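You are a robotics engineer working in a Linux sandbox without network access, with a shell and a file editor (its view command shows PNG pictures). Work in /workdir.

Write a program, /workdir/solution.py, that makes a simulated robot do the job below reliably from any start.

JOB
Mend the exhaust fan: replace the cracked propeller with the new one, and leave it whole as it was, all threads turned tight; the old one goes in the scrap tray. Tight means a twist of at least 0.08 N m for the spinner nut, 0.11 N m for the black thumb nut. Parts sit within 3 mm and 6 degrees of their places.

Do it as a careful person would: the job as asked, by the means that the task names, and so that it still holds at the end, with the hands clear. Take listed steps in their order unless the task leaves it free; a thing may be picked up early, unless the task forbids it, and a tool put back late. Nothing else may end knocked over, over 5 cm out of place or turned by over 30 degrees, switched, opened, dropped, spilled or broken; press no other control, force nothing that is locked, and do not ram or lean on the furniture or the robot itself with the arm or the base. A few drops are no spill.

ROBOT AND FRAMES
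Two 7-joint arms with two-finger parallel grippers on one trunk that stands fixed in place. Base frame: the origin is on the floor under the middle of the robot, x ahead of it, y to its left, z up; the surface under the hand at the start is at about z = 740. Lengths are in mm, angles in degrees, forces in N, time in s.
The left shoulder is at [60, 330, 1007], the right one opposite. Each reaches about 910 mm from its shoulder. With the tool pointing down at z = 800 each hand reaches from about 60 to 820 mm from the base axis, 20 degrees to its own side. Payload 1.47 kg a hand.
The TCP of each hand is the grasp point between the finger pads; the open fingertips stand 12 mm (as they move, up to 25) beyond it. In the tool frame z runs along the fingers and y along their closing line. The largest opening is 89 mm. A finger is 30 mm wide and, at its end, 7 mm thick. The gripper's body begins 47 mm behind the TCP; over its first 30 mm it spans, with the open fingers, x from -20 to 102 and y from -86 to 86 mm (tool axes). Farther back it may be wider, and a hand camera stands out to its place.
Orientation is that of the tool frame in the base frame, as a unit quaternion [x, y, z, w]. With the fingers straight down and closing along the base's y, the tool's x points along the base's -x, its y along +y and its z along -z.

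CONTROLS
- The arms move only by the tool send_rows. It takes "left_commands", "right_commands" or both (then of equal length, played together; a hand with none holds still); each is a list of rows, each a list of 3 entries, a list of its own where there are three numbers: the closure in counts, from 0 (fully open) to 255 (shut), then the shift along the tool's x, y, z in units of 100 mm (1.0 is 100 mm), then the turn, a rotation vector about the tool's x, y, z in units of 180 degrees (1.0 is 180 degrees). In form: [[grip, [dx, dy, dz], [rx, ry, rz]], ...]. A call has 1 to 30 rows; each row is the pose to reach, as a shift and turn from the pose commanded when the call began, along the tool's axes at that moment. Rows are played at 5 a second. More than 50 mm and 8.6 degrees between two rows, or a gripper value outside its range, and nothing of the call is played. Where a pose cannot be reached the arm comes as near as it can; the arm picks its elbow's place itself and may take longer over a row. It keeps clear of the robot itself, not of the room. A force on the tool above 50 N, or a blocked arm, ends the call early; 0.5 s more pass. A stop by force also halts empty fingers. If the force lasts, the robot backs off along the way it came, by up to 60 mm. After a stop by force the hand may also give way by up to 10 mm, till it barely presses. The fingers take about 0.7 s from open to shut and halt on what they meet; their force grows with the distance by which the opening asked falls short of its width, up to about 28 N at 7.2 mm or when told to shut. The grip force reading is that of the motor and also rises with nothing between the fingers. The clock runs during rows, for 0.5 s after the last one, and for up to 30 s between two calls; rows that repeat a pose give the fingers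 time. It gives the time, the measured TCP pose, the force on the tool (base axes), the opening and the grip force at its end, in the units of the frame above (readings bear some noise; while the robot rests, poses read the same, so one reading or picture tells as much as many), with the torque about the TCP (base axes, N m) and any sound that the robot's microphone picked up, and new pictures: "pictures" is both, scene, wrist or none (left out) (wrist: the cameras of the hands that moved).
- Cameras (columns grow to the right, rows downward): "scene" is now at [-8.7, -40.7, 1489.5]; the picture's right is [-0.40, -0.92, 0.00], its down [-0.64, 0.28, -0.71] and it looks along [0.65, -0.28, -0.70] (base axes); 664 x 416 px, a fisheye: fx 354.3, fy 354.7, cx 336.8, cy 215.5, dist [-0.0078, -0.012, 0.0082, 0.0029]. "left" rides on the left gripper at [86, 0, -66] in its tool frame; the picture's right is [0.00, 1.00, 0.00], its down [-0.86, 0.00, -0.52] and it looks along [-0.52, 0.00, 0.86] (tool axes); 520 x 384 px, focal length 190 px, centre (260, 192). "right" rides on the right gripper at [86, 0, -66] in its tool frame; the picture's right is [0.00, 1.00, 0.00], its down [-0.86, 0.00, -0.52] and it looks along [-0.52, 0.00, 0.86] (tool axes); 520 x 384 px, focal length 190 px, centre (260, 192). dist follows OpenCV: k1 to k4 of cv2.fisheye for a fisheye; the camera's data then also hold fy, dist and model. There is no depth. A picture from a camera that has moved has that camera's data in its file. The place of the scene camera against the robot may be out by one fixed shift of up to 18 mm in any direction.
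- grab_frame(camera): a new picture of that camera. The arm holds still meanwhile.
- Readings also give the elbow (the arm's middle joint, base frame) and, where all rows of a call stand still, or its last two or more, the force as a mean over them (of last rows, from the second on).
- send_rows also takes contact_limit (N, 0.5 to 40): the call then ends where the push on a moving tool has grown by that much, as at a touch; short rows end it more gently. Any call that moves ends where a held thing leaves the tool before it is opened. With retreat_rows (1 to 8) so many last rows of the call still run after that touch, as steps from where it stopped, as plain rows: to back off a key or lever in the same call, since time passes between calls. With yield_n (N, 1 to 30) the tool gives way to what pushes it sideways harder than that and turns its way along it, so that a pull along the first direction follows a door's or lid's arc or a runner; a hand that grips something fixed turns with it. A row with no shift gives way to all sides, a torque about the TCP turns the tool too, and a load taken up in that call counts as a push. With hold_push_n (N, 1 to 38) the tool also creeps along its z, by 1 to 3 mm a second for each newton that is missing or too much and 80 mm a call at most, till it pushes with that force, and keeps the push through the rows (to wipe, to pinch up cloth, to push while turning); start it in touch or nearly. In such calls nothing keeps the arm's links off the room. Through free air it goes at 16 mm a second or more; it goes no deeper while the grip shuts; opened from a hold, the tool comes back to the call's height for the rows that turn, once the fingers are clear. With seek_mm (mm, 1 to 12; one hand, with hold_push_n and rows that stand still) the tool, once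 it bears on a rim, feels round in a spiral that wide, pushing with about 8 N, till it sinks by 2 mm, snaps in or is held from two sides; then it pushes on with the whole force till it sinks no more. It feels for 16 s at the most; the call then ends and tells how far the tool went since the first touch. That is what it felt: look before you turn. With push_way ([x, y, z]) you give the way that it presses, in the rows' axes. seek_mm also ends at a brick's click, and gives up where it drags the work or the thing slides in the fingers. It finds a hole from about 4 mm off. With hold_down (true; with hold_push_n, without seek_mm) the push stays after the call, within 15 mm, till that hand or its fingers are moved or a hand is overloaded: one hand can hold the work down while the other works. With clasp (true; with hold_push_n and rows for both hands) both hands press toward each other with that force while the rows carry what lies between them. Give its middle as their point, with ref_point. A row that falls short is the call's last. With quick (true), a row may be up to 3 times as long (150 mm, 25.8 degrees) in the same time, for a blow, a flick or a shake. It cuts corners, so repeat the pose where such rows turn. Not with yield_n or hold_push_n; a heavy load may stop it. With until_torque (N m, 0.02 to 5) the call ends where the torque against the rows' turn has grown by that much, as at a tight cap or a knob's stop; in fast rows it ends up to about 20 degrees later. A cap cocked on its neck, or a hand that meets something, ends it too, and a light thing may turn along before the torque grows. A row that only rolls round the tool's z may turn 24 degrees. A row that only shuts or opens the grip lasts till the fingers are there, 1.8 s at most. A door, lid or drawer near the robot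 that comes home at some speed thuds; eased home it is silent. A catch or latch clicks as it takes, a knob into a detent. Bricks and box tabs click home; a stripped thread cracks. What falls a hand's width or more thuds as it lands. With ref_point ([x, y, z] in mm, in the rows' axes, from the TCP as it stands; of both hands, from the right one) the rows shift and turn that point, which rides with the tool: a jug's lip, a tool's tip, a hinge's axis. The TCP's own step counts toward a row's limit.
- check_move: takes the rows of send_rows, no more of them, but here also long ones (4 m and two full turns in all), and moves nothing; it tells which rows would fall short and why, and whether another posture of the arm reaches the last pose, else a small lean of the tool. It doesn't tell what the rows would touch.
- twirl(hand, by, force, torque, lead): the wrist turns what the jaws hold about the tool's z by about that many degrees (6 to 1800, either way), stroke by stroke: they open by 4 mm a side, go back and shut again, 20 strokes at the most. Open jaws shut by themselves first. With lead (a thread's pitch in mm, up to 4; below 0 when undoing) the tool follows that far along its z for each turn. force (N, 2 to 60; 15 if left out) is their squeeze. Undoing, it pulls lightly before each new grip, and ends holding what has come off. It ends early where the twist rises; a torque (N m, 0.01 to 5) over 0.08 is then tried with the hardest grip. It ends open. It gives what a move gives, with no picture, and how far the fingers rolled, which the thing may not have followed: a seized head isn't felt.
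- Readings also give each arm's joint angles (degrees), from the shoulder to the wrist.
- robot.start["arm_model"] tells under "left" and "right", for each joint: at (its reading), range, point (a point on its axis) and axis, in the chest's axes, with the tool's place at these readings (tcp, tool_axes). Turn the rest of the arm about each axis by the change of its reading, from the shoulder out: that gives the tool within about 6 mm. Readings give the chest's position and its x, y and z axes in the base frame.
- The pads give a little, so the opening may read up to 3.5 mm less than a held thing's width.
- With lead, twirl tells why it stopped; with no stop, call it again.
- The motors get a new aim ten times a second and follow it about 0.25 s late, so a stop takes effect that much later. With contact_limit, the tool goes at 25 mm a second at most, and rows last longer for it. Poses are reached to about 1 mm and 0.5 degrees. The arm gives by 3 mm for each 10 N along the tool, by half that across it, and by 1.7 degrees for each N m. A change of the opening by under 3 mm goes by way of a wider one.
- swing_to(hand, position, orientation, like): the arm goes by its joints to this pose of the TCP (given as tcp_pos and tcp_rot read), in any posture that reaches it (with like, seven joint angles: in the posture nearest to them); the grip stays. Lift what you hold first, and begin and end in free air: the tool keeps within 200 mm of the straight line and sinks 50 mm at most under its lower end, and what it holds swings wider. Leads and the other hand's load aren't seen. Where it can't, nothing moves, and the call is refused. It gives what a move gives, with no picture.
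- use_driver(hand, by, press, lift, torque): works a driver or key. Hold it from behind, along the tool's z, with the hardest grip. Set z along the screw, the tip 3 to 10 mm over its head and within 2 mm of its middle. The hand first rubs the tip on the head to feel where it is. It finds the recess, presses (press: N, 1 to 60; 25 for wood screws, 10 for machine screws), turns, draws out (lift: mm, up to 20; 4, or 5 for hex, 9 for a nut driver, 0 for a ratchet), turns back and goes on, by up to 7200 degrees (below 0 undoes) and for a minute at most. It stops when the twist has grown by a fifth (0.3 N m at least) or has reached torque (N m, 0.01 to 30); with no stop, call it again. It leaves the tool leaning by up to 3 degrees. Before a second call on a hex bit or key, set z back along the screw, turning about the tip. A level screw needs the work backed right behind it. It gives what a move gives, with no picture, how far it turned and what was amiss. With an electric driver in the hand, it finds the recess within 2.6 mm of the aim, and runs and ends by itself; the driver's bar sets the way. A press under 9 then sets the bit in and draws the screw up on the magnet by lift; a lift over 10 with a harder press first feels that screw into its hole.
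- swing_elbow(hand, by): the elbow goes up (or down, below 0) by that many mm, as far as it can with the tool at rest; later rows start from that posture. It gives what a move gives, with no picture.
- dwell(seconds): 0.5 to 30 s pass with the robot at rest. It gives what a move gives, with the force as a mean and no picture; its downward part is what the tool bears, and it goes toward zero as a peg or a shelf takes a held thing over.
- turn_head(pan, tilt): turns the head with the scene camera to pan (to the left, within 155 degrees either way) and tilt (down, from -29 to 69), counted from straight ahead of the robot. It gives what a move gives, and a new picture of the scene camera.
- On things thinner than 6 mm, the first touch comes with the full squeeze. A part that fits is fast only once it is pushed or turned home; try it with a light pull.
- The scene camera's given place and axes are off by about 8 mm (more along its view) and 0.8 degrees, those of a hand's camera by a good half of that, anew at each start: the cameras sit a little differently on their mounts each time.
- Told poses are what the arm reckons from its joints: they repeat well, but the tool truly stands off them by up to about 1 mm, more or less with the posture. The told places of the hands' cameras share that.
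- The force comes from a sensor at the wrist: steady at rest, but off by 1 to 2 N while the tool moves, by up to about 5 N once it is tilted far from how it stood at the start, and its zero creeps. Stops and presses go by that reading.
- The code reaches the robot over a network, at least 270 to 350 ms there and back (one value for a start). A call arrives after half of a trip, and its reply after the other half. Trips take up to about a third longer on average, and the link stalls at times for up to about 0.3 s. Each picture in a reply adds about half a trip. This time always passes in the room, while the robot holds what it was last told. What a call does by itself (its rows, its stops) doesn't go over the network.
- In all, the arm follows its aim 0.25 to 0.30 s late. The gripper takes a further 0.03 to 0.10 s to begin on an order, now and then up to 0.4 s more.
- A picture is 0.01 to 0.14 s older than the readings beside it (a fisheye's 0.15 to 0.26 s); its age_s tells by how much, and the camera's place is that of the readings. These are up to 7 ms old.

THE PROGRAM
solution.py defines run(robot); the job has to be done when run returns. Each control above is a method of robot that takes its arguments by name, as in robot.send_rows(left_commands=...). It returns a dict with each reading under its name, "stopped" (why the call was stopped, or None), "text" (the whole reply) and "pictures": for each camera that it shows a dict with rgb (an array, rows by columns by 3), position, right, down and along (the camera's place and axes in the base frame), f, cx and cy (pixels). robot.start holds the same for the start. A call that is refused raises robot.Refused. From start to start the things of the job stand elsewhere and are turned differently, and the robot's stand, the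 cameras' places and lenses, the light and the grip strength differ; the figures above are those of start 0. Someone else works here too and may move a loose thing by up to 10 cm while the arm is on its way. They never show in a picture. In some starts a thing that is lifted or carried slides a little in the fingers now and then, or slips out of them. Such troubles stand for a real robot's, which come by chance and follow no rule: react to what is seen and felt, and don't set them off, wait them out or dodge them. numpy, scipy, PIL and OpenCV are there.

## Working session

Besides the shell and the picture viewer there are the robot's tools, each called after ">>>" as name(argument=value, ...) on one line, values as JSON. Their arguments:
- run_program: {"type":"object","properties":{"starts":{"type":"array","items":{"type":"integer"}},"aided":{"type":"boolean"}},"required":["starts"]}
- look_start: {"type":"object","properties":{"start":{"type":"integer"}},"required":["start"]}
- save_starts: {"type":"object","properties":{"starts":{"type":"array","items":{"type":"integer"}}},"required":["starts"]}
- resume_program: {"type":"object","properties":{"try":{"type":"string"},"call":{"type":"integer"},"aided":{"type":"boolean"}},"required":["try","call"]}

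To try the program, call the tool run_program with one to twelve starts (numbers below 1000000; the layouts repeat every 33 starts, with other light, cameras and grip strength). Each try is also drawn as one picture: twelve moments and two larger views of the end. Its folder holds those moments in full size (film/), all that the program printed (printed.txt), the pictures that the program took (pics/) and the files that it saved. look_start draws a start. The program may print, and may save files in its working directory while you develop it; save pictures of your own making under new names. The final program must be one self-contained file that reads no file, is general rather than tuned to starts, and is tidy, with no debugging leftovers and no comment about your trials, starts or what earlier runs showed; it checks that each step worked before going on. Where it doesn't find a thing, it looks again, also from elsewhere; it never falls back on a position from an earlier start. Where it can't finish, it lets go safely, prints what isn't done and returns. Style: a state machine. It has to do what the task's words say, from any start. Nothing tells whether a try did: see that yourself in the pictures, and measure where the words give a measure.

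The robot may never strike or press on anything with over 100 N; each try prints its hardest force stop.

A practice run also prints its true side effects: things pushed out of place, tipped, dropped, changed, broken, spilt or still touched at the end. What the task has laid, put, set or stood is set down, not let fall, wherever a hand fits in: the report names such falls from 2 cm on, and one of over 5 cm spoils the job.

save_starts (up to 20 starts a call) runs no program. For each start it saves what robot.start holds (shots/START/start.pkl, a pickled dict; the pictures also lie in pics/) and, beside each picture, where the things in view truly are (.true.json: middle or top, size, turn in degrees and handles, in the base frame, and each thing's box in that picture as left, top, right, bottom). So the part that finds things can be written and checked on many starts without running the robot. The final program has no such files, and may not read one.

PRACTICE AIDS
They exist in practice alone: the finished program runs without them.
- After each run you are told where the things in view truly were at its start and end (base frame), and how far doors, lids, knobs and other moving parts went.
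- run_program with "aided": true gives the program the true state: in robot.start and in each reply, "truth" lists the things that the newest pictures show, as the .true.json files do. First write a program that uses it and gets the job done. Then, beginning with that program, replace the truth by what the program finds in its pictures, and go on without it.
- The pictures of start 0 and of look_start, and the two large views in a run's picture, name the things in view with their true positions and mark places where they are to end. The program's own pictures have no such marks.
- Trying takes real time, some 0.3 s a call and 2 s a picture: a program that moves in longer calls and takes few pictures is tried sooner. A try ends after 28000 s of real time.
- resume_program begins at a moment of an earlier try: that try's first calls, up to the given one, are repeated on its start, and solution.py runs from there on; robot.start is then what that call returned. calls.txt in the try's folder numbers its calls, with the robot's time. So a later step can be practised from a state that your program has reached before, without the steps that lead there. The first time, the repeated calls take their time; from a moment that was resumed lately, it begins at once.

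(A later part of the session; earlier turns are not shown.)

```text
   J [26.8, 47.9, 2.0, 47.0, -1.8, 85.6, -111.6]
play err=[1.0, 1.2, -1.9] left t=13.0 p=[619.8, 9.2, 934.1] yaw=150.3 F=[-0.3, 0.4, -0.3] T=[-0.05, -0.04, 0.0] w=88.8 g=0.1 J7=-5.4 
   J [40.5, 38.5, -16.7, 69.4, 10.8, 73.8, -5.4]
play err=[1.3, 0.9, -2.0] left t=16.8 p=[638.7, -48.6, 904.0] yaw=-99.7 F=[-0.3, -0.1, 0.3] T=[0.01, -0.04, -0.01] w=88.8 g=0.0 J7=104.5 
   J [46.2, 55.6, -29.7, 48.2, 24.3, 81.0, 104.5]
play err=[1.0, 0.0, -1.8] left t=20.6 p=[392.3, 76.7, 972.2] yaw=142.9 F=[-0.3, -0.2, -0.3] T=[0.03, -0.06, 0.0] w=88.8 g=0.1 J7=4.2 
   J [61.3, -10.7, -22.5, 126.7, -4.8, 63.3, 4.2]
play err=[-0.9, 0.0, -0.1] left t=23.1 p=[379.1, 400.0, 999.9] yaw=-179.7 F=[-0.3, -0.2, 0.1] T=[0.05, -0.04, 0.0] w=88.8 g=0.0 J7=11.0 
   J [36.2, -39.2, -38.4, 137.7, -24.1, 76.2, 11.0]
play err=[-2.1, 1.9, 2.2] right t=26.2 p=[662.1, -30.5, 968.2] yaw=-41.1 F=[-0.1, 0.2, -0.4] T=[-0.02, 0.0, 0.01] w=88.8 g=0.0 J7=-111.7 
   J [25.0, 46.0, 2.9, 50.0, -1.9, 83.9, -111.7]
play err=[-1.4, 1.4, 2.0] right t=29.7 p=[617.0, -25.8, 938.0] yaw=-151.4 F=[0.0, -0.5, 0.2] T=[0.08, -0.01, 0.0] w=88.8 g=0.0 J7=-5.2 
   J [39.4, 35.1, -15.8, 74.2, 9.6, 71.8, -5.2]
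play err=[-2.1, 1.6, 1.9] right t=33.3 p=[641.5, 34.6, 907.9] yaw=98.8 F=[0.6, -0.1, 0.0] T=[0.01, 0.08, 0.0] w=88.8 g=0.2 J7=104.1 
   J [45.7, 53.2, -29.1, 51.7, 23.3, 79.7, 104.1]
play err=[-0.8, 1.7, 1.5] right t=36.6 p=[739.9, -251.8, 930.5] yaw=-173.2 F=[0.0, -0.3, -0.1] T=[0.03, 0.0, 0.0] w=88.8 g=0.0 J7=-5.7 
   J [15.0, 50.9, -18.2, 49.3, 14.2, 81.5, -5.7]
play err=[-0.8, 1.2, 0.5] right t=38.8 p=[496.8, -297.8, 929.5] yaw=-175.6 F=[0.0, 0.0, -0.2] T=[0.0, 0.0, -0.01] w=88.8 g=0.0 J7=1.3 
   J [29.3, -4.2, -24.8, 127.8, -1.9, 55.6, 1.3]
play err=[-1.0, 0.6, 0.9] right t=40.5 p=[471.6, -300.2, 829.9] yaw=-175.8 F=[0.1, 0.0, 0.1] T=[0.0, 0.02, 0.0] w=88.8 g=0.0 J7=-1.6 
   J [28.4, 2.4, -24.3, 139.7, 1.9, 38.1, -1.6]
play err=[-0.3, -0.5, 0.2] right t=42.5 p=[379.7, -400.5, 1000.2] yaw=-179.5 F=[-0.9, -0.1, 0.0] T=[0.01, -0.09, 0.01] w=88.8 g=0.1 J7=1.0 
   J [19.3, -33.4, -26.3, 138.5, -14.5, 72.2, 1.0]

start 17: the program ran to its end; ended at 45 s after 15 calls; force stops 0; side effects: none; picture: runs/010_start17/film.png
truly, at the start (base frame, mm): new propeller middle [478.0, -302.0, 753.0], turned -157.0 degrees; small wire guard middle [600.0, -60.0, 817.0], turned -90.0 degrees; spinner nut middle [600.0, -60.0, 801.0], turned -90.0 degrees; black thumb nut middle [514.0, 26.0, 810.0], turned -90.0 degrees; black thumb nut middle [686.0, -146.0, 810.0], turned -90.0 degrees; cracked propeller middle [600.0, -60.0, 780.0], turned -90.0 degrees; scrap top [712.0, -305.0, 744.0], turned -85.0 degrees; exhaust fan middle [600.0, -60.0, 776.0], turned -90.0 degrees
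truly, at the end (base frame, mm): new propeller middle [478.0, -302.0, 753.0], turned -157.0 degrees; small wire guard middle [600.0, -60.0, 817.0], turned -90.0 degrees; black thumb nut middle [514.0, 26.0, 810.0], turned -90.0 degrees; cracked propeller middle [600.0, -60.0, 780.0], turned -90.0 degrees; scrap top [712.0, -305.0, 744.0], turned -85.0 degrees; red cross screwdriver middle [450.0, -684.0, 811.0], turned -90.0 degrees; tool block middle [450.0, -685.0, 763.0], turned -90.0 degrees; yellow t-shirt middle [686.0, 351.0, 742.0], its own corners (two of the hem, then the upper outer ends) [[443.0, 501.0, 742.0], [467.0, 168.0, 742.0], [818.0, 107.0, 743.0], [783.0, 611.0, 743.0]], the middle of its top edge [888.0, 365.0, 742.0], 100% lying open; scrap tray middle [712.0, -305.0, 752.0], turned -85.0 degrees; pinion spindle middle [450.0, -780.0, 779.0], turned -90.0 degrees
, 0.01, -0.01] w=88.7 g=0.0 J7=-85.4 
   J [4.4, -30.3, -14.0, 138.8, -7.5, 70.8, -85.4]
swing right t=4.5 p=[380.1, -399.8, 999.3] yaw=-100.2 F=[0.0, 0.0, 0.2] T=[0.02, 0.0, -0.01] w=88.7 g=0.1 J7=-85.1 
   J [4.8, -30.0, -14.4, 138.5, -7.4, 71.1, -85.1]
play err=[0.1, 0.2, 0.0] left t=10.1 p=[621.3, -42.2, 966.0] yaw=34.1 F=[-0.1, 0.2, -0.1] T=[-0.03, 0.0, -0.01] w=88.7 g=0.1 J7=-110.4 
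   J [30.3, 47.6, 7.1, 47.7, -5.2, 85.4, -110.4]
play err=[0.2, 0.5, -0.1] left t=13.7 p=[571.0, -38.4, 935.9] yaw=144.4 F=[0.2, 0.3, -0.1] T=[-0.03, 0.02, -0.01] w=88.7 g=0.1 J7=-3.7 
   J [43.7, 34.0, -11.4, 75.6, 7.0, 71.3, -3.7]
play err=[-0.0, -0.2, 0.4] left t=18.1 p=[588.1, -102.0, 906.4] yaw=-105.8 F=[-0.1, 0.2, -0.1] T=[-0.02, 0.0, 0.0] w=88.7 g=0.0 J7=105.3 
   J [51.7, 51.7, -25.5, 53.5, 20.3, 78.8, 105.3]
play err=[-0.4, -0.5, -0.1] left t=23.0 p=[342.1, 27.5, 973.9] yaw=133.1 F=[-0.1, 0.3, 0.0] T=[-0.05, -0.01, -0.01] w=88.7 g=0.1 J7=2.7 
   J [63.5, -11.0, -15.6, 127.0, -3.2, 64.0, 2.7]
play err=[0.1, 0.8, 0.4] left t=26.0 p=[380.1, 400.8, 1000.4] yaw=-179.9 F=[0.1, 0.1, -0.1] T=[-0.02, 0.02, 0.0] w=88.7 g=0.1 J7=9.6 
   J [34.9, -38.5, -37.8, 137.5, -23.0, 75.8, 9.6]
play err=[-1.5, 1.1, -0.4] right t=28.8 p=[619.2, -78.5, 965.6] yaw=-43.3 F=[-0.4, -0.1, -0.1] T=[0.03, -0.06, 0.0] w=88.7 g=0.1 J7=-112.0 
   J [23.5, 29.0, 1.1, 77.9, -0.8, 73.4, -112.0]
play err=[-1.4, 0.9, 0.4] right t=32.3 p=[566.4, -75.2, 936.4] yaw=-153.3 F=[-0.1, -0.3, 0.0] T=[0.04, -0.02, 0.0] w=88.7 g=0.0 J7=-2.9 
   J [37.0, 20.4, -12.1, 96.0, 4.5, 64.2, -2.9]
play err=[-1.2, 0.5, 0.0] right t=35.9 p=[593.8, -16.3, 906.0] yaw=96.6 F=[0.3, -0.5, 0.1] T=[0.08, 0.04, 0.0] w=88.7 g=0.1 J7=104.2 
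   J [51.0, 34.9, -27.7, 82.7, 16.6, 66.4, 104.2]
play err=[-0.6, 1.0, 1.1] right t=39.3 p=[682.9, -305.1, 930.1] yaw=-177.6 F=[-0.3, -0.3, -0.2] T=[0.03, -0.03, 0.0] w=88.7 g=0.0 J7=-6.3 
   J [16.2, 33.2, -19.1, 79.1, 10.9, 69.4, -6.3]
play err=[-0.4, 0.2, 0.5] right t=41.6 p=[449.2, -303.7, 929.5] yaw=-175.9 F=[-0.5, -0.4, -0.2] T=[0.07, -0.06, 0.01] w=88.7 g=0.0 J7=4.0 
   J [22.9, -13.6, -18.2, 137.1, -5.2, 55.6, 4.0]
play err=[-0.5, -1.4, 0.8] right t=43.2 p=[424.1, -307.0, 829.8] yaw=-176.0 F=[-0.4, 0.1, 0.1] T=[-0.02, -0.06, 0.0] w=88.7 g=0.1 J7=2.4 
   J [22.4, -6.5, -19.0, 149.3, -3.6, 36.8, 2.4]
play err=[-0.5, -0.3, 1.0] right t=45.2 p=[379.5, -400.3, 1001.0] yaw=-179.8 F=[-0.2, -0.2, -0.3] T=[0.04, -0.01, 0.0] w=88.7 g=0.1 J7=-0.4 
   J [15.5, -32.5, -22.9, 138.7, -12.9, 71.9, -0.4]

start 19: the program ran to its end; ended at 47 s after 15 calls; force stops 0; side effects: none; picture: runs/010_start19/film.png
truly, at the start (base frame, mm): new propeller middle [552.0, -210.0, 753.0], turned -59.0 degrees; small wire guard middle [650.0, 40.0, 817.0], turned -90.0 degrees; spinner nut middle [650.0, 40.0, 801.0], turned -90.0 degrees; black thumb nut middle [564.0, 126.0, 810.0], turned -90.0 degrees; black thumb nut middle [736.0, -46.0, 810.0], turned -90.0 degrees; cracked propeller middle [650.0, 40.0, 780.0], turned -90.0 degrees; scrap top [775.0, -224.0, 744.0], turned -87.0 degrees; exhaust fan middle [650.0, 40.0, 776.0], turned -90.0 degrees; red cross screwdriver middle [500.0, -583.0, 811.0], turned -90.0 degrees
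truly, at the end (base frame, mm): new propeller middle [552.0, -210.0, 753.0], turned -59.0 degrees; small wire guard middle [650.0, 40.0, 817.0], turned -90.0 degrees; black thumb nut middle [564.0, 126.0, 810.0], turned -90.0 degrees; cracked propeller middle [650.0, 40.0, 780.0], turned -90.0 degrees; scrap top [775.0, -224.0, 744.0], turned -87.0 degrees; red cross screwdriver middle [500.0, -583.0, 811.0], turned -90.0 degrees; tool block middle [500.0, -585.0, 763.0], turned -90.0 degrees; pinion spindle middle [500.0, -680.0, 779.0], turned -90.0 degrees; worm gear middle [590.0, -640.0, 745.0], turned -92.0 degrees; parts block middle [500.0, -715.0, 750.0], turned -90.0 degrees; large spur gear middle [500.0, -740.0, 774.0], turned -90.0 degrees; yellow t-shirt middle [736.0, 451.0, 742.0], its own corners (two of the hem, then the upper outer ends) [[493.0, 601.0, 742.0], [517.0, 268.0, 742.0], [868.0, 207.0, 743.0], [833.0, 711.0, 743.0]], the middle of its top edge [938.0, 465.0, 742.0], 100% lying open
0.2, -0.5, 0.0] T=[0.08, -0.03, 0.0] w=88.8 g=0.0 J7=-85.1 
   J [5.1, -30.4, -14.7, 138.8, -7.6, 70.9, -85.1]
swing right t=4.8 p=[380.0, -400.2, 1000.3] yaw=-100.0 F=[0.2, 0.0, -0.1] T=[-0.01, 0.03, 0.0] w=88.8 g=0.0 J7=-85.3 
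   J [4.6, -30.1, -14.3, 138.5, -7.4, 71.1, -85.3]
play err=[-0.1, -0.6, -0.1] left t=10.3 p=[670.5, 59.1, 965.9] yaw=43.7 F=[0.2, -0.2, -0.1] T=[0.04, 0.03, 0.0] w=88.8 g=0.1 J7=-111.8 
   J [23.1, 44.3, 1.7, 53.2, -1.3, 82.5, -111.8]
play err=[-0.6, -0.6, 0.3] left t=14.0 p=[617.1, 55.3, 936.3] yaw=153.6 F=[0.1, 0.0, 0.0] T=[0.01, 0.02, -0.01] w=88.8 g=0.1 J7=-5.3 
   J [38.7, 32.6, -17.1, 78.6, 9.4, 70.5, -5.3]
play err=[-0.5, -0.9, -0.3] left t=17.8 p=[644.8, -4.1, 905.7] yaw=-96.2 F=[-0.1, 0.0, 0.2] T=[0.0, -0.02, 0.0] w=88.8 g=0.1 J7=103.3 
   J [46.1, 49.7, -30.6, 59.0, 23.4, 76.9, 103.3]
play err=[-0.4, -0.2, 0.2] left t=21.7 p=[390.2, 125.6, 974.2] yaw=148.2 F=[0.1, -0.4, 0.2] T=[0.07, 0.0, -0.01] w=88.8 g=0.1 J7=7.7 
   J [61.6, -17.9, -27.2, 131.9, -9.1, 64.3, 7.7]
play err=[1.2, -1.0, 1.1] left t=25.0 p=[381.2, 399.0, 1001.1] yaw=179.8 F=[0.1, -0.1, 0.1] T=[0.01, 0.01, 0.0] w=88.8 g=0.0 J7=10.6 
   J [36.8, -38.8, -38.7, 137.2, -24.0, 76.5, 10.6]
play err=[-0.3, 0.4, -0.4] right t=28.1 p=[643.4, 6.3, 965.6] yaw=-37.8 F=[0.0, -0.3, -0.4] T=[0.04, -0.01, 0.0] w=88.8 g=0.1 J7=-110.7 
   J [27.5, 46.4, 5.2, 49.8, -3.8, 83.9, -110.7]
play err=[0.3, 0.0, 0.0] right t=31.8 p=[619.8, 20.9, 936.0] yaw=-148.1 F=[-0.1, -0.2, -0.1] T=[0.04, -0.01, 0.01] w=88.8 g=0.1 J7=-4.3 
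   J [40.3, 42.1, -13.8, 62.8, 9.3, 76.1, -4.3]
play err=[0.5, -0.1, -0.3] right t=35.5 p=[623.8, 69.9, 905.7] yaw=101.9 F=[-0.1, 0.2, -0.8] T=[-0.03, -0.02, 0.0] w=88.8 g=0.1 J7=105.2 
   J [47.6, 55.1, -27.6, 48.2, 22.4, 80.9, 105.2]
play err=[0.3, 0.6, -0.9] right t=39.5 p=[737.9, -228.9, 928.1] yaw=-171.5 F=[-0.1, 0.1, -0.2] T=[0.0, -0.02, 0.0] w=88.8 g=0.0 J7=-5.1 
   J [16.4, 51.1, -17.2, 49.2, 13.4, 81.2, -5.1]
play err=[0.9, 0.4, -0.6] right t=42.4 p=[525.2, -216.4, 928.4] yaw=-166.6 F=[0.1, 0.0, 0.0] T=[0.01, 0.01, 0.0] w=88.8 g=0.1 J7=-0.8 
   J [31.5, 4.3, -18.1, 118.7, 1.5, 57.3, -0.8]
play err=[0.9, -0.3, 0.0] right t=44.1 p=[500.9, -223.0, 829.0] yaw=-166.6 F=[0.1, -0.4, 0.3] T=[0.07, 0.0, 0.0] w=88.8 g=0.0 J7=-2.8 
   J [30.4, 9.6, -16.9, 130.7, 4.2, 40.3, -2.8]
play err=[-0.1, 0.0, -0.8] right t=46.5 p=[379.9, -400.0, 999.2] yaw=179.9 F=[-0.1, 0.0, -0.3] T=[0.01, 0.01, 0.0] w=88.8 g=0.1 J7=1.5 
   J [19.0, -33.1, -25.8, 138.7, -14.6, 72.1, 1.5]

start 23: the program ran to its end; ended at 45 s after 15 calls; force stops 0; side effects: none; picture: runs/010_start23/film.png
truly, at the start (base frame, mm): new propeller middle [441.0, -227.0, 753.0], turned -91.0 degrees; small wire guard middle [650.0, -60.0, 817.0], turned -90.0 degrees; spinner nut middle [650.0, -60.0, 801.0], turned -90.0 degrees; black thumb nut middle [564.0, 26.0, 810.0], turned -90.0 degrees; black thumb nut middle [736.0, -146.0, 810.0], turned -90.0 degrees; cracked propeller middle [650.0, -60.0, 780.0], turned -90.0 degrees; scrap top [766.0, -342.0, 744.0], turned -80.0 degrees; exhaust fan middle [650.0, -60.0, 776.0], turned -90.0 degrees
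truly, at the end (base frame, mm): new propeller middle [441.0, -227.0, 753.0], turned -91.0 degrees; small wire guard middle [650.0, -60.0, 817.0], turned -90.0 degrees; black thumb nut middle [564.0, 26.0, 810.0], turned -90.0 degrees; cracked propeller middle [650.0, -60.0, 780.0], turned -90.0 degrees; scrap top [766.0, -342.0, 744.0], turned -80.0 degrees; red cross screwdriver middle [500.0, -683.0, 811.0], turned -90.0 degrees; tool block middle [500.0, -685.0, 763.0], turned -90.0 degrees; yellow t-shirt middle [736.0, 351.0, 742.0], its own corners (two of the hem, then the upper outer ends) [[493.0, 501.0, 742.0], [517.0, 168.0, 742.0], [868.0, 107.0, 743.0], [833.0, 611.0, 743.0]], the middle of its top edge [938.0, 365.0, 742.0], 100% lying open
0.1 F=[0.0, 0.0, 0.1] T=[0.01, 0.0, 0.0] w=88.8 g=0.1 J7=-85.2 
   J [4.7, -30.3, -14.3, 138.7, -7.6, 70.9, -85.2]
swing right t=4.5 p=[380.1, -400.4, 999.8] yaw=-100.2 F=[0.0, 0.2, 0.3] T=[-0.03, 0.0, 0.0] w=88.8 g=0.0 J7=-85.0 
   J [4.8, -30.2, -14.3, 138.6, -7.6, 71.0, -85.0]
play err=[-0.0, -1.4, 1.2] left t=9.3 p=[635.3, -21.6, 967.2] yaw=36.4 F=[0.4, 0.0, 0.9] T=[-0.02, 0.03, 0.01] w=88.8 g=0.1 J7=-110.5 
   J [28.8, 47.0, 5.7, 48.5, -4.2, 84.6, -110.5]
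play err=[-0.7, -0.8, 0.4] left t=13.0 p=[619.3, -40.9, 936.4] yaw=146.5 F=[-0.3, 0.1, 0.4] T=[-0.02, -0.04, 0.0] w=88.8 g=0.0 J7=-4.2 
   J [40.5, 45.6, -13.2, 56.6, 9.8, 78.8, -4.2]
play err=[-0.8, -1.7, 1.0] left t=16.9 p=[613.1, -84.7, 907.0] yaw=-103.6 F=[0.2, -0.3, -0.1] T=[0.04, 0.03, 0.0] w=88.8 g=0.0 J7=105.0 
   J [48.7, 54.9, -27.0, 48.2, 22.1, 80.8, 105.0]
play err=[-0.6, -0.6, 0.4] left t=20.7 p=[391.3, 26.8, 974.4] yaw=137.3 F=[-0.3, 0.1, 0.2] T=[-0.01, -0.03, 0.0] w=88.8 g=0.1 J7=1.1 
   J [59.9, -4.4, -16.9, 120.4, -1.6, 63.7, 1.1]
play err=[-0.1, 0.0, 0.3] left t=23.6 p=[379.9, 400.0, 1000.3] yaw=179.9 F=[-0.1, 0.1, -0.2] T=[-0.02, -0.02, 0.0] w=88.8 g=0.0 J7=8.3 
   J [32.7, -37.6, -36.2, 137.7, -21.8, 75.2, 8.3]
play err=[-1.3, 1.7, 1.4] right t=26.5 p=[668.7, -78.6, 967.4] yaw=-45.0 F=[0.6, 0.3, 0.7] T=[-0.07, 0.07, 0.0] w=88.8 g=0.1 J7=-112.3 
   J [22.0, 41.0, 0.8, 58.5, -0.5, 80.5, -112.3]
play err=[-1.8, 1.3, 0.6] right t=30.2 p=[615.5, -73.7, 936.6] yaw=-155.3 F=[0.0, 0.5, 0.1] T=[-0.06, 0.01, -0.01] w=88.8 g=0.0 J7=-5.5 
   J [37.9, 30.1, -17.6, 82.4, 9.5, 68.8, -5.5]
play err=[-1.1, 1.2, 1.2] right t=33.9 p=[645.4, -15.4, 907.2] yaw=94.8 F=[0.7, -0.1, 0.6] T=[0.02, 0.11, -0.01] w=88.8 g=0.0 J7=101.8 
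   J [47.5, 47.4, -33.5, 64.0, 24.9, 75.2, 101.8]
play err=[-0.1, 2.7, 0.7] right t=37.7 p=[737.4, -338.8, 929.7] yaw=179.1 F=[0.1, 0.0, 0.0] T=[0.0, 0.02, 0.0] w=88.8 g=0.1 J7=-6.0 
   J [9.4, 48.1, -19.9, 54.6, 14.8, 79.1, -6.0]
play err=[-0.9, 0.9, 0.2] right t=40.6 p=[412.6, -233.5, 929.2] yaw=-164.8 F=[0.5, 0.2, 0.0] T=[-0.02, 0.07, 0.0] w=88.8 g=0.0 J7=5.1 
   J [32.1, -18.2, -16.0, 141.3, -5.9, 56.4, 5.1]
play err=[-0.6, 0.7, 0.5] right t=42.2 p=[388.8, -240.3, 829.5] yaw=-164.8 F=[0.4, 0.3, 0.3] T=[-0.03, 0.08, 0.0] w=88.8 g=0.0 J7=3.9 
   J [31.5, -10.8, -16.8, 153.6, -5.0, 37.1, 3.9]
play err=[-0.5, 0.9, 0.8] right t=44.7 p=[379.5, -399.1, 1000.8] yaw=-179.9 F=[0.1, 0.3, 0.3] T=[-0.05, 0.02, 0.0] w=88.8 g=0.1 J7=0.9 
   J [18.4, -32.7, -25.2, 138.2, -13.9, 72.6, 0.9]

start 24: the program ran to its end; ended at 44 s after 15 calls; force stops 0; side effects: none; picture: runs/010_start24/film.png
truly, at the start (base frame, mm): new propeller middle [558.0, -150.0, 753.0], turned -89.0 degrees; small wire guard middle [650.0, 90.0, 817.0], turned -90.0 degrees; spinner nut middle [650.0, 90.0, 801.0], turned -90.0 degrees; black thumb nut middle [564.0, 176.0, 810.0], turned -90.0 degrees; black thumb nut middle [736.0, 4.0, 810.0], turned -90.0 degrees; cracked propeller middle [650.0, 90.0, 780.0], turned -90.0 degrees; scrap top [760.0, -188.0, 744.0], turned -92.0 degrees; exhaust fan middle [650.0, 90.0, 776.0], turned -90.0 degrees; red cross screwdriver middle [500.0, -533.0, 811.0], turned -90.0 degrees; scrap tray middle [760.0, -188.0, 752.0], turned -92.0 degrees
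truly, at the end (base frame, mm): new propeller middle [558.0, -150.0, 753.0], turned -89.0 degrees; small wire guard middle [650.0, 90.0, 817.0], turned -90.0 degrees; black thumb nut middle [564.0, 176.0, 810.0], turned -90.0 degrees; cracked propeller middle [650.0, 90.0, 780.0], turned -90.0 degrees; scrap top [760.0, -188.0, 744.0], turned -92.0 degrees; red cross screwdriver middle [500.0, -533.0, 811.0], turned -90.0 degrees; tool block middle [500.0, -535.0, 763.0], turned -90.0 degrees; pinion spindle middle [500.0, -630.0, 779.0], turned -90.0 degrees; worm gear middle [590.0, -590.0, 745.0], turned -92.0 degrees; parts block middle [500.0, -665.0, 750.0], turned -90.0 degrees; large spur gear middle [500.0, -690.0, 774.0], turned -90.0 degrees; yellow t-shirt middle [736.0, 501.0, 742.0], its own corners (two of the hem, then the upper outer ends) [[493.0, 651.0, 742.0], [517.0, 318.0, 742.0], [868.0, 257.0, 743.0], [833.0, 761.0, 743.0]], the middle of its top edge [938.0, 515.0, 742.0], 100% lying open
.0, 0.1, -0.1] T=[-0.02, 0.0, 0.0] w=88.8 g=0.1 J7=-84.4 
   J [7.2, -30.5, -16.5, 138.6, -8.6, 71.2, -84.4]
swing right t=5.1 p=[380.2, -399.9, 1000.2] yaw=-100.2 F=[0.2, -0.1, -0.1] T=[0.01, 0.03, 0.0] w=88.8 g=0.0 J7=-84.9 
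   J [4.9, -30.1, -14.3, 138.5, -7.6, 71.1, -84.9]
play err=[1.5, 0.2, -0.5] left t=9.7 p=[670.6, 111.3, 965.5] yaw=48.2 F=[0.5, 0.0, 0.0] T=[0.02, 0.06, -0.01] w=88.8 g=0.0 J7=-112.8 
   J [21.6, 38.0, -2.9, 63.7, 1.5, 78.5, -112.8]
play err=[1.5, 0.2, -0.3] left t=13.3 p=[618.2, 103.8, 935.7] yaw=158.2 F=[-0.2, 0.2, 0.1] T=[-0.01, -0.02, -0.01] w=88.8 g=0.0 J7=-6.0 
   J [38.3, 28.7, -20.9, 85.3, 10.3, 68.0, -6.0]
play err=[1.6, 0.5, -0.7] left t=17.0 p=[650.0, 47.0, 905.3] yaw=-91.8 F=[0.2, 0.1, 0.1] T=[-0.02, 0.02, 0.01] w=88.8 g=0.1 J7=101.1 
   J [47.7, 45.8, -36.3, 68.2, 26.1, 74.0, 101.1]
play err=[1.3, -0.1, 0.1] left t=21.0 p=[391.3, 174.6, 974.1] yaw=155.0 F=[0.1, 0.0, -0.1] T=[-0.02, 0.01, -0.01] w=88.8 g=0.0 J7=12.3 
   J [61.3, -24.1, -32.0, 135.6, -14.0, 66.0, 12.3]
play err=[0.4, -0.3, 0.4] left t=23.3 p=[380.4, 399.7, 1000.4] yaw=-179.9 F=[0.4, 0.0, -0.2] T=[0.01, 0.06, 0.01] w=88.8 g=0.0 J7=12.8 
   J [40.2, -40.9, -41.3, 137.1, -26.1, 77.5, 12.8]
play err=[-2.0, 1.3, 1.5] right t=26.6 p=[620.5, 41.6, 967.5] yaw=-34.4 F=[0.2, -0.1, 0.2] T=[0.02, 0.03, -0.01] w=88.8 g=0.0 J7=-110.0 
   J [30.6, 46.3, 6.4, 49.8, -4.9, 84.1, -110.0]
play err=[-2.0, 1.6, 0.7] right t=30.3 p=[614.4, 67.7, 936.7] yaw=-144.5 F=[0.1, 0.0, 0.0] T=[0.02, 0.0, 0.0] w=88.8 g=0.0 J7=-2.5 
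   J [39.8, 49.3, -8.9, 49.7, 6.9, 81.4, -2.5]
play err=[-2.0, 1.4, 0.8] right t=34.1 p=[597.9, 102.5, 906.8] yaw=105.7 F=[0.2, -0.3, -0.1] T=[0.04, 0.03, 0.0] w=88.8 g=0.1 J7=105.0 
   J [50.9, 54.2, -26.8, 49.3, 21.7, 80.2, 105.0]
play err=[-1.0, 1.3, 0.7] right t=37.6 p=[730.3, -192.5, 929.7] yaw=-168.2 F=[0.1, 0.0, 0.0] T=[0.02, 0.03, 0.01] w=88.8 g=0.0 J7=-4.4 
   J [18.2, 50.3, -14.1, 49.8, 11.0, 80.8, -4.4]
play err=[-1.6, 0.7, 0.5] right t=39.9 p=[529.6, -159.0, 929.5] yaw=-160.0 F=[0.2, 0.0, 0.1] T=[0.02, 0.03, 0.0] w=88.8 g=0.1 J7=-2.1 
   J [35.6, 8.0, -16.3, 114.1, 2.9, 58.1, -2.1]
play err=[-0.7, 0.1, 0.1] right t=41.5 p=[507.0, -168.1, 829.1] yaw=-160.0 F=[0.4, -0.2, 0.1] T=[0.03, 0.05, 0.0] w=88.8 g=0.2 J7=-3.7 
   J [34.6, 12.9, -14.9, 126.2, 5.0, 41.4, -3.7]
play err=[-0.6, -0.3, -0.9] right t=44.3 p=[379.4, -400.3, 999.1] yaw=-179.7 F=[0.1, -0.1, -0.5] T=[0.02, 0.03, 0.0] w=88.8 g=0.0 J7=1.0 
   J [18.8, -33.4, -25.8, 138.9, -14.5, 71.9, 1.0]

start 26: the program ran to its end; ended at 45 s after 15 calls; force stops 0; side effects: none; picture: runs/010_start26/film.png
truly, at the start (base frame, mm): new propeller middle [423.0, -210.0, 753.0], turned 35.0 degrees; small wire guard middle [600.0, 40.0, 817.0], turned -90.0 degrees; spinner nut middle [600.0, 40.0, 801.0], turned -90.0 degrees; black thumb nut middle [514.0, 126.0, 810.0], turned -90.0 degrees; black thumb nut middle [686.0, -46.0, 810.0], turned -90.0 degrees; cracked propeller middle [600.0, 40.0, 780.0], turned -90.0 degrees; scrap top [680.0, -183.0, 744.0], turned -90.0 degrees; exhaust fan middle [600.0, 40.0, 776.0], turned -90.0 degrees; scrap tray middle [680.0, -183.0, 752.0], turned -90.0 degrees; red cross screwdriver middle [450.0, -584.0, 811.0], turned -90.0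 degrees
truly, at the end (base frame, mm): new propeller middle [423.0, -210.0, 753.0], turned 35.0 degrees; small wire guard middle [600.0, 40.0, 817.0], turned -90.0 degrees; black thumb nut middle [514.0, 126.0, 810.0], turned -90.0 degrees; cracked propeller middle [600.0, 40.0, 780.0], turned -90.0 degrees; scrap top [680.0, -183.0, 744.0], turned -90.0 degrees; red cross screwdriver middle [450.0, -584.0, 811.0], turned -90.0 degrees; tool block middle [450.0, -585.0, 763.0], turned -90.0 degrees; pinion spindle middle [450.0, -680.0, 779.0], turned -90.0 degrees; worm gear middle [540.0, -640.0, 745.0], turned -92.0 degrees; yellow t-shirt middle [686.0, 451.0, 742.0], its own corners (two of the hem, then the upper outer ends) [[443.0, 601.0, 742.0], [467.0, 268.0, 742.0], [818.0, 207.0, 743.0], [783.0, 711.0, 743.0]], the middle of its top edge [888.0, 465.0, 742.0], 100% lying open; parts block middle [450.0, -715.0, 750.0], turned -90.0 degrees; large spur gear middle [450.0, -740.0, 774.0], turned -90.0 degrees; shaft rest middle [640.0, -640.0, 750.0], turned -90.0 degrees; scrap tray middle [680.0, -183.0, 752.0], turned -90.0 degrees
3, -0.02, -0.01] w=88.7 g=0.1 J7=-84.4 
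   J [6.8, -30.5, -16.0, 138.7, -8.5, 71.0, -84.4]
swing right t=4.9 p=[379.7, -400.2, 999.6] yaw=-99.8 F=[-0.4, 0.0, -0.1] T=[0.01, -0.05, 0.0] w=88.7 g=0.1 J7=-85.4 
   J [4.8, -30.3, -14.4, 138.7, -7.5, 71.0, -85.4]
play err=[0.3, -0.6, 1.1] left t=9.4 p=[621.6, 58.4, 967.1] yaw=41.7 F=[-0.2, -0.3, 0.6] T=[0.05, -0.03, -0.02] w=88.7 g=0.2 J7=-112.3 
   J [25.7, 31.5, 0.2, 73.7, -0.4, 74.9, -112.3]
play err=[-0.4, -0.3, 0.8] left t=13.2 p=[567.9, 56.7, 936.8] yaw=151.8 F=[-0.3, -0.2, 0.1] T=[0.02, -0.04, -0.01] w=88.7 g=0.0 J7=-4.7 
   J [41.9, 22.7, -16.4, 93.2, 7.1, 65.1, -4.7]
play err=[0.1, -0.8, 0.5] left t=16.9 p=[593.9, -3.9, 906.5] yaw=-98.0 F=[-0.2, 0.2, 0.4] T=[-0.03, -0.03, -0.02] w=88.7 g=0.1 J7=102.6 
   J [54.1, 38.4, -31.7, 78.3, 20.6, 69.2, 102.6]
play err=[-0.2, -0.5, 0.0] left t=20.8 p=[340.9, 126.0, 974.0] yaw=143.8 F=[-0.3, -0.6, 0.2] T=[0.08, -0.04, -0.01] w=88.7 g=0.1 J7=10.5 
   J [64.1, -27.0, -24.8, 139.1, -12.0, 65.9, 10.5]
play err=[-0.5, 0.1, 0.6] left t=23.5 p=[379.5, 400.1, 1000.6] yaw=-179.9 F=[-0.3, -0.1, 0.4] T=[0.01, -0.06, -0.01] w=88.7 g=0.1 J7=12.1 
   J [38.6, -40.6, -40.2, 137.4, -25.4, 77.0, 12.1]
play err=[1.7, -1.5, 0.6] right t=27.4 p=[624.9, 21.9, 966.6] yaw=-35.7 F=[-0.1, -0.2, -0.1] T=[0.02, -0.01, -0.01] w=88.7 g=0.1 J7=-110.5 
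   J [28.8, 44.0, 6.0, 53.6, -4.2, 82.8, -110.5]
play err=[1.2, -0.3, -0.7] right t=31.8 p=[571.5, 19.4, 935.3] yaw=-145.8 F=[0.3, 0.1, 0.0] T=[-0.01, 0.04, 0.0] w=88.7 g=0.2 J7=-4.0 
   J [43.6, 31.7, -12.7, 79.5, 7.2, 69.8, -4.0]
play err=[1.0, -0.6, -1.0] right t=35.4 p=[590.2, 81.5, 905.0] yaw=104.0 F=[0.4, -0.4, 0.1] T=[0.06, 0.04, 0.0] w=88.7 g=0.1 J7=104.6 
   J [52.6, 48.2, -26.9, 60.4, 20.5, 75.8, 104.6]
play err=[0.6, -1.1, -0.1] right t=38.9 p=[652.9, -190.7, 928.9] yaw=-166.9 F=[0.2, -0.2, -0.1] T=[0.01, 0.02, 0.0] w=88.7 g=0.0 J7=-5.8 
   J [27.6, 30.2, -18.9, 83.9, 10.0, 67.7, -5.8]
play err=[0.1, 0.4, -0.3] right t=41.3 p=[396.0, -218.5, 928.7] yaw=-161.9 F=[0.4, 0.4, 0.0] T=[-0.06, 0.05, 0.0] w=88.7 g=0.2 J7=6.3 
   J [37.1, -20.8, -17.8, 143.3, -7.3, 56.8, 6.3]
play err=[0.7, 0.2, -0.3] right t=42.9 p=[372.9, -226.6, 828.7] yaw=-161.9 F=[0.0, 0.5, -0.5] T=[-0.08, 0.0, 0.0] w=88.7 g=0.2 J7=5.1 
   J [36.3, -13.1, -19.0, 155.7, -6.8, 37.2, 5.1]
play err=[0.0, -0.1, 0.2] right t=45.2 p=[380.0, -400.1, 1000.2] yaw=179.9 F=[0.3, 0.1, -0.2] T=[-0.01, 0.04, -0.01] w=88.7 g=0.0 J7=1.8 
   J [20.1, -33.3, -26.8, 138.3, -14.8, 72.5, 1.8]

start 30: the program ran to its end; ended at 46 s after 15 calls; force stops 0; side effects: none; picture: runs/010_start30/film.png
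truly, at the start (base frame, mm): new propeller middle [401.0, -261.0, 753.0], turned 173.0 degrees; small wire guard middle [600.0, -10.0, 817.0], turned -90.0 degrees; spinner nut middle [600.0, -10.0, 801.0], turned -90.0 degrees; black thumb nut middle [514.0, 76.0, 810.0], turned -90.0 degrees; black thumb nut middle [686.0, -96.0, 810.0], turned -90.0 degrees; cracked propeller middle [600.0, -10.0, 780.0], turned -90.0 degrees; scrap top [665.0, -267.0, 744.0], turned -114.0 degrees; exhaust fan middle [600.0, -10.0, 776.0], turned -90.0 degrees; scrap tray middle [665.0, -267.0, 752.0], turned -114.0 degrees
truly, at the end (base frame, mm): new propeller middle [401.0, -261.0, 753.0], turned 173.0 degrees; small wire guard middle [600.0, -10.0, 817.0], turned -90.0 degrees; black thumb nut middle [514.0, 76.0, 810.0], turned -90.0 degrees; cracked propeller middle [600.0, -10.0, 780.0], turned -90.0 degrees; scrap top [665.0, -267.0, 744.0], turned -114.0 degrees; red cross screwdriver middle [450.0, -634.0, 811.0], turned -90.0 degrees; tool block middle [450.0, -635.0, 763.0], turned -90.0 degrees; yellow t-shirt middle [686.0, 401.0, 742.0], its own corners (two of the hem, then the upper outer ends) [[443.0, 551.0, 742.0], [467.0, 218.0, 742.0], [818.0, 157.0, 743.0], [783.0, 661.0, 743.0]], the middle of its top edge [888.0, 415.0, 742.0], 100% lying open; scrap tray middle [665.0, -267.0, 752.0], turned -114.0 degrees; worm gear middle [540.0, -690.0, 745.0], turned -92.0 degrees; parts block middle [450.0, -765.0, 750.0], turned -90.0 degrees
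0.2] T=[-0.02, -0.06, 0.01] w=88.8 g=0.1 J7=-85.3 
   J [5.0, -30.3, -14.6, 138.6, -7.5, 71.0, -85.3]
swing right t=5.4 p=[380.2, -400.2, 999.9] yaw=-100.3 F=[0.2, 0.1, 0.2] T=[-0.01, 0.03, -0.01] w=88.8 g=0.0 J7=-85.2 
   J [4.6, -30.3, -14.3, 138.7, -7.4, 70.8, -85.2]
play err=[1.7, 1.5, -0.6] left t=11.1 p=[624.2, 9.0, 965.4] yaw=38.1 F=[0.0, -0.2, -0.1] T=[0.04, 0.0, 0.0] w=88.8 g=0.1 J7=-110.7 
   J [26.9, 38.2, 4.6, 63.4, -3.1, 78.5, -110.7]
play err=[2.4, 1.2, 0.1] left t=14.8 p=[571.9, 10.4, 936.1] yaw=148.0 F=[-0.1, -0.2, 0.1] T=[0.01, -0.04, 0.0] w=88.8 g=0.1 J7=-4.2 
   J [42.4, 27.9, -13.5, 85.3, 6.8, 67.5, -4.2]
play err=[1.9, 2.0, -0.4] left t=18.4 p=[592.7, -50.5, 905.6] yaw=-101.9 F=[-0.1, 0.3, 0.0] T=[-0.06, -0.02, 0.01] w=88.8 g=0.1 J7=103.2 
   J [54.0, 44.1, -29.8, 68.5, 21.1, 72.7, 103.2]
play err=[1.8, 0.1, -1.0] left t=23.3 p=[343.6, 77.4, 973.0] yaw=138.3 F=[0.1, -0.1, -0.3] T=[0.02, 0.01, 0.0] w=88.8 g=0.1 J7=6.7 
   J [65.3, -18.7, -21.3, 133.5, -7.8, 64.3, 6.7]
play err=[0.2, 0.0, -0.2] left t=26.0 p=[380.2, 400.0, 999.8] yaw=-179.5 F=[0.0, 0.1, 0.1] T=[-0.02, 0.01, 0.01] w=88.8 g=0.0 J7=11.0 
   J [36.6, -39.3, -39.1, 137.5, -24.0, 76.1, 11.0]
play err=[-2.4, 2.0, -1.1] right t=29.2 p=[619.6, -26.1, 964.9] yaw=-39.0 F=[0.2, -0.4, 0.3] T=[0.06, 0.04, 0.0] w=88.8 g=0.0 J7=-111.3 
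   J [25.9, 35.0, 4.0, 68.5, -2.4, 76.8, -111.3]
play err=[-2.6, 1.4, -1.7] right t=33.0 p=[566.4, -27.0, 934.3] yaw=-148.9 F=[0.1, -0.2, -0.2] T=[0.04, 0.01, 0.0] w=88.8 g=0.0 J7=-4.2 
   J [41.7, 25.4, -13.5, 89.2, 6.4, 66.4, -4.2]
play err=[-3.0, 1.2, -1.4] right t=36.8 p=[589.0, 34.0, 904.6] yaw=100.9 F=[0.0, -0.2, -0.1] T=[0.03, 0.0, 0.01] w=88.8 g=0.2 J7=103.0 
   J [54.2, 41.1, -29.7, 73.6, 20.3, 70.7, 103.0]
play err=[-1.0, 2.5, -0.6] right t=40.0 p=[635.7, -267.5, 928.4] yaw=-173.7 F=[0.1, -0.1, 0.1] T=[0.03, 0.01, 0.0] w=88.8 g=0.1 J7=-6.4 
   J [24.3, 24.1, -21.9, 93.4, 9.9, 64.4, -6.4]
play err=[-1.6, 0.1, -0.3] right t=42.3 p=[371.5, -266.6, 928.7] yaw=-168.4 F=[-0.1, -0.2, 0.2] T=[0.04, -0.02, 0.0] w=88.8 g=0.1 J7=9.0 
   J [31.3, -29.0, -18.4, 149.3, -10.6, 59.1, 9.0]
play err=[-1.2, -0.1, -0.4] right t=43.9 p=[347.4, -271.7, 828.6] yaw=-168.5 F=[0.0, -0.2, -0.4] T=[0.04, 0.0, -0.01] w=88.8 g=0.2 J7=8.8 
   J [29.9, -21.2, -20.2, 162.2, -11.9, 38.8, 8.8]
play err=[-1.1, 0.3, -0.5] right t=46.0 p=[378.9, -399.7, 999.5] yaw=-179.5 F=[0.0, -0.3, 0.0] T=[0.04, 0.01, -0.01] w=88.8 g=0.0 J7=1.2 
   J [19.9, -33.2, -26.5, 138.3, -14.7, 72.7, 1.2]
```

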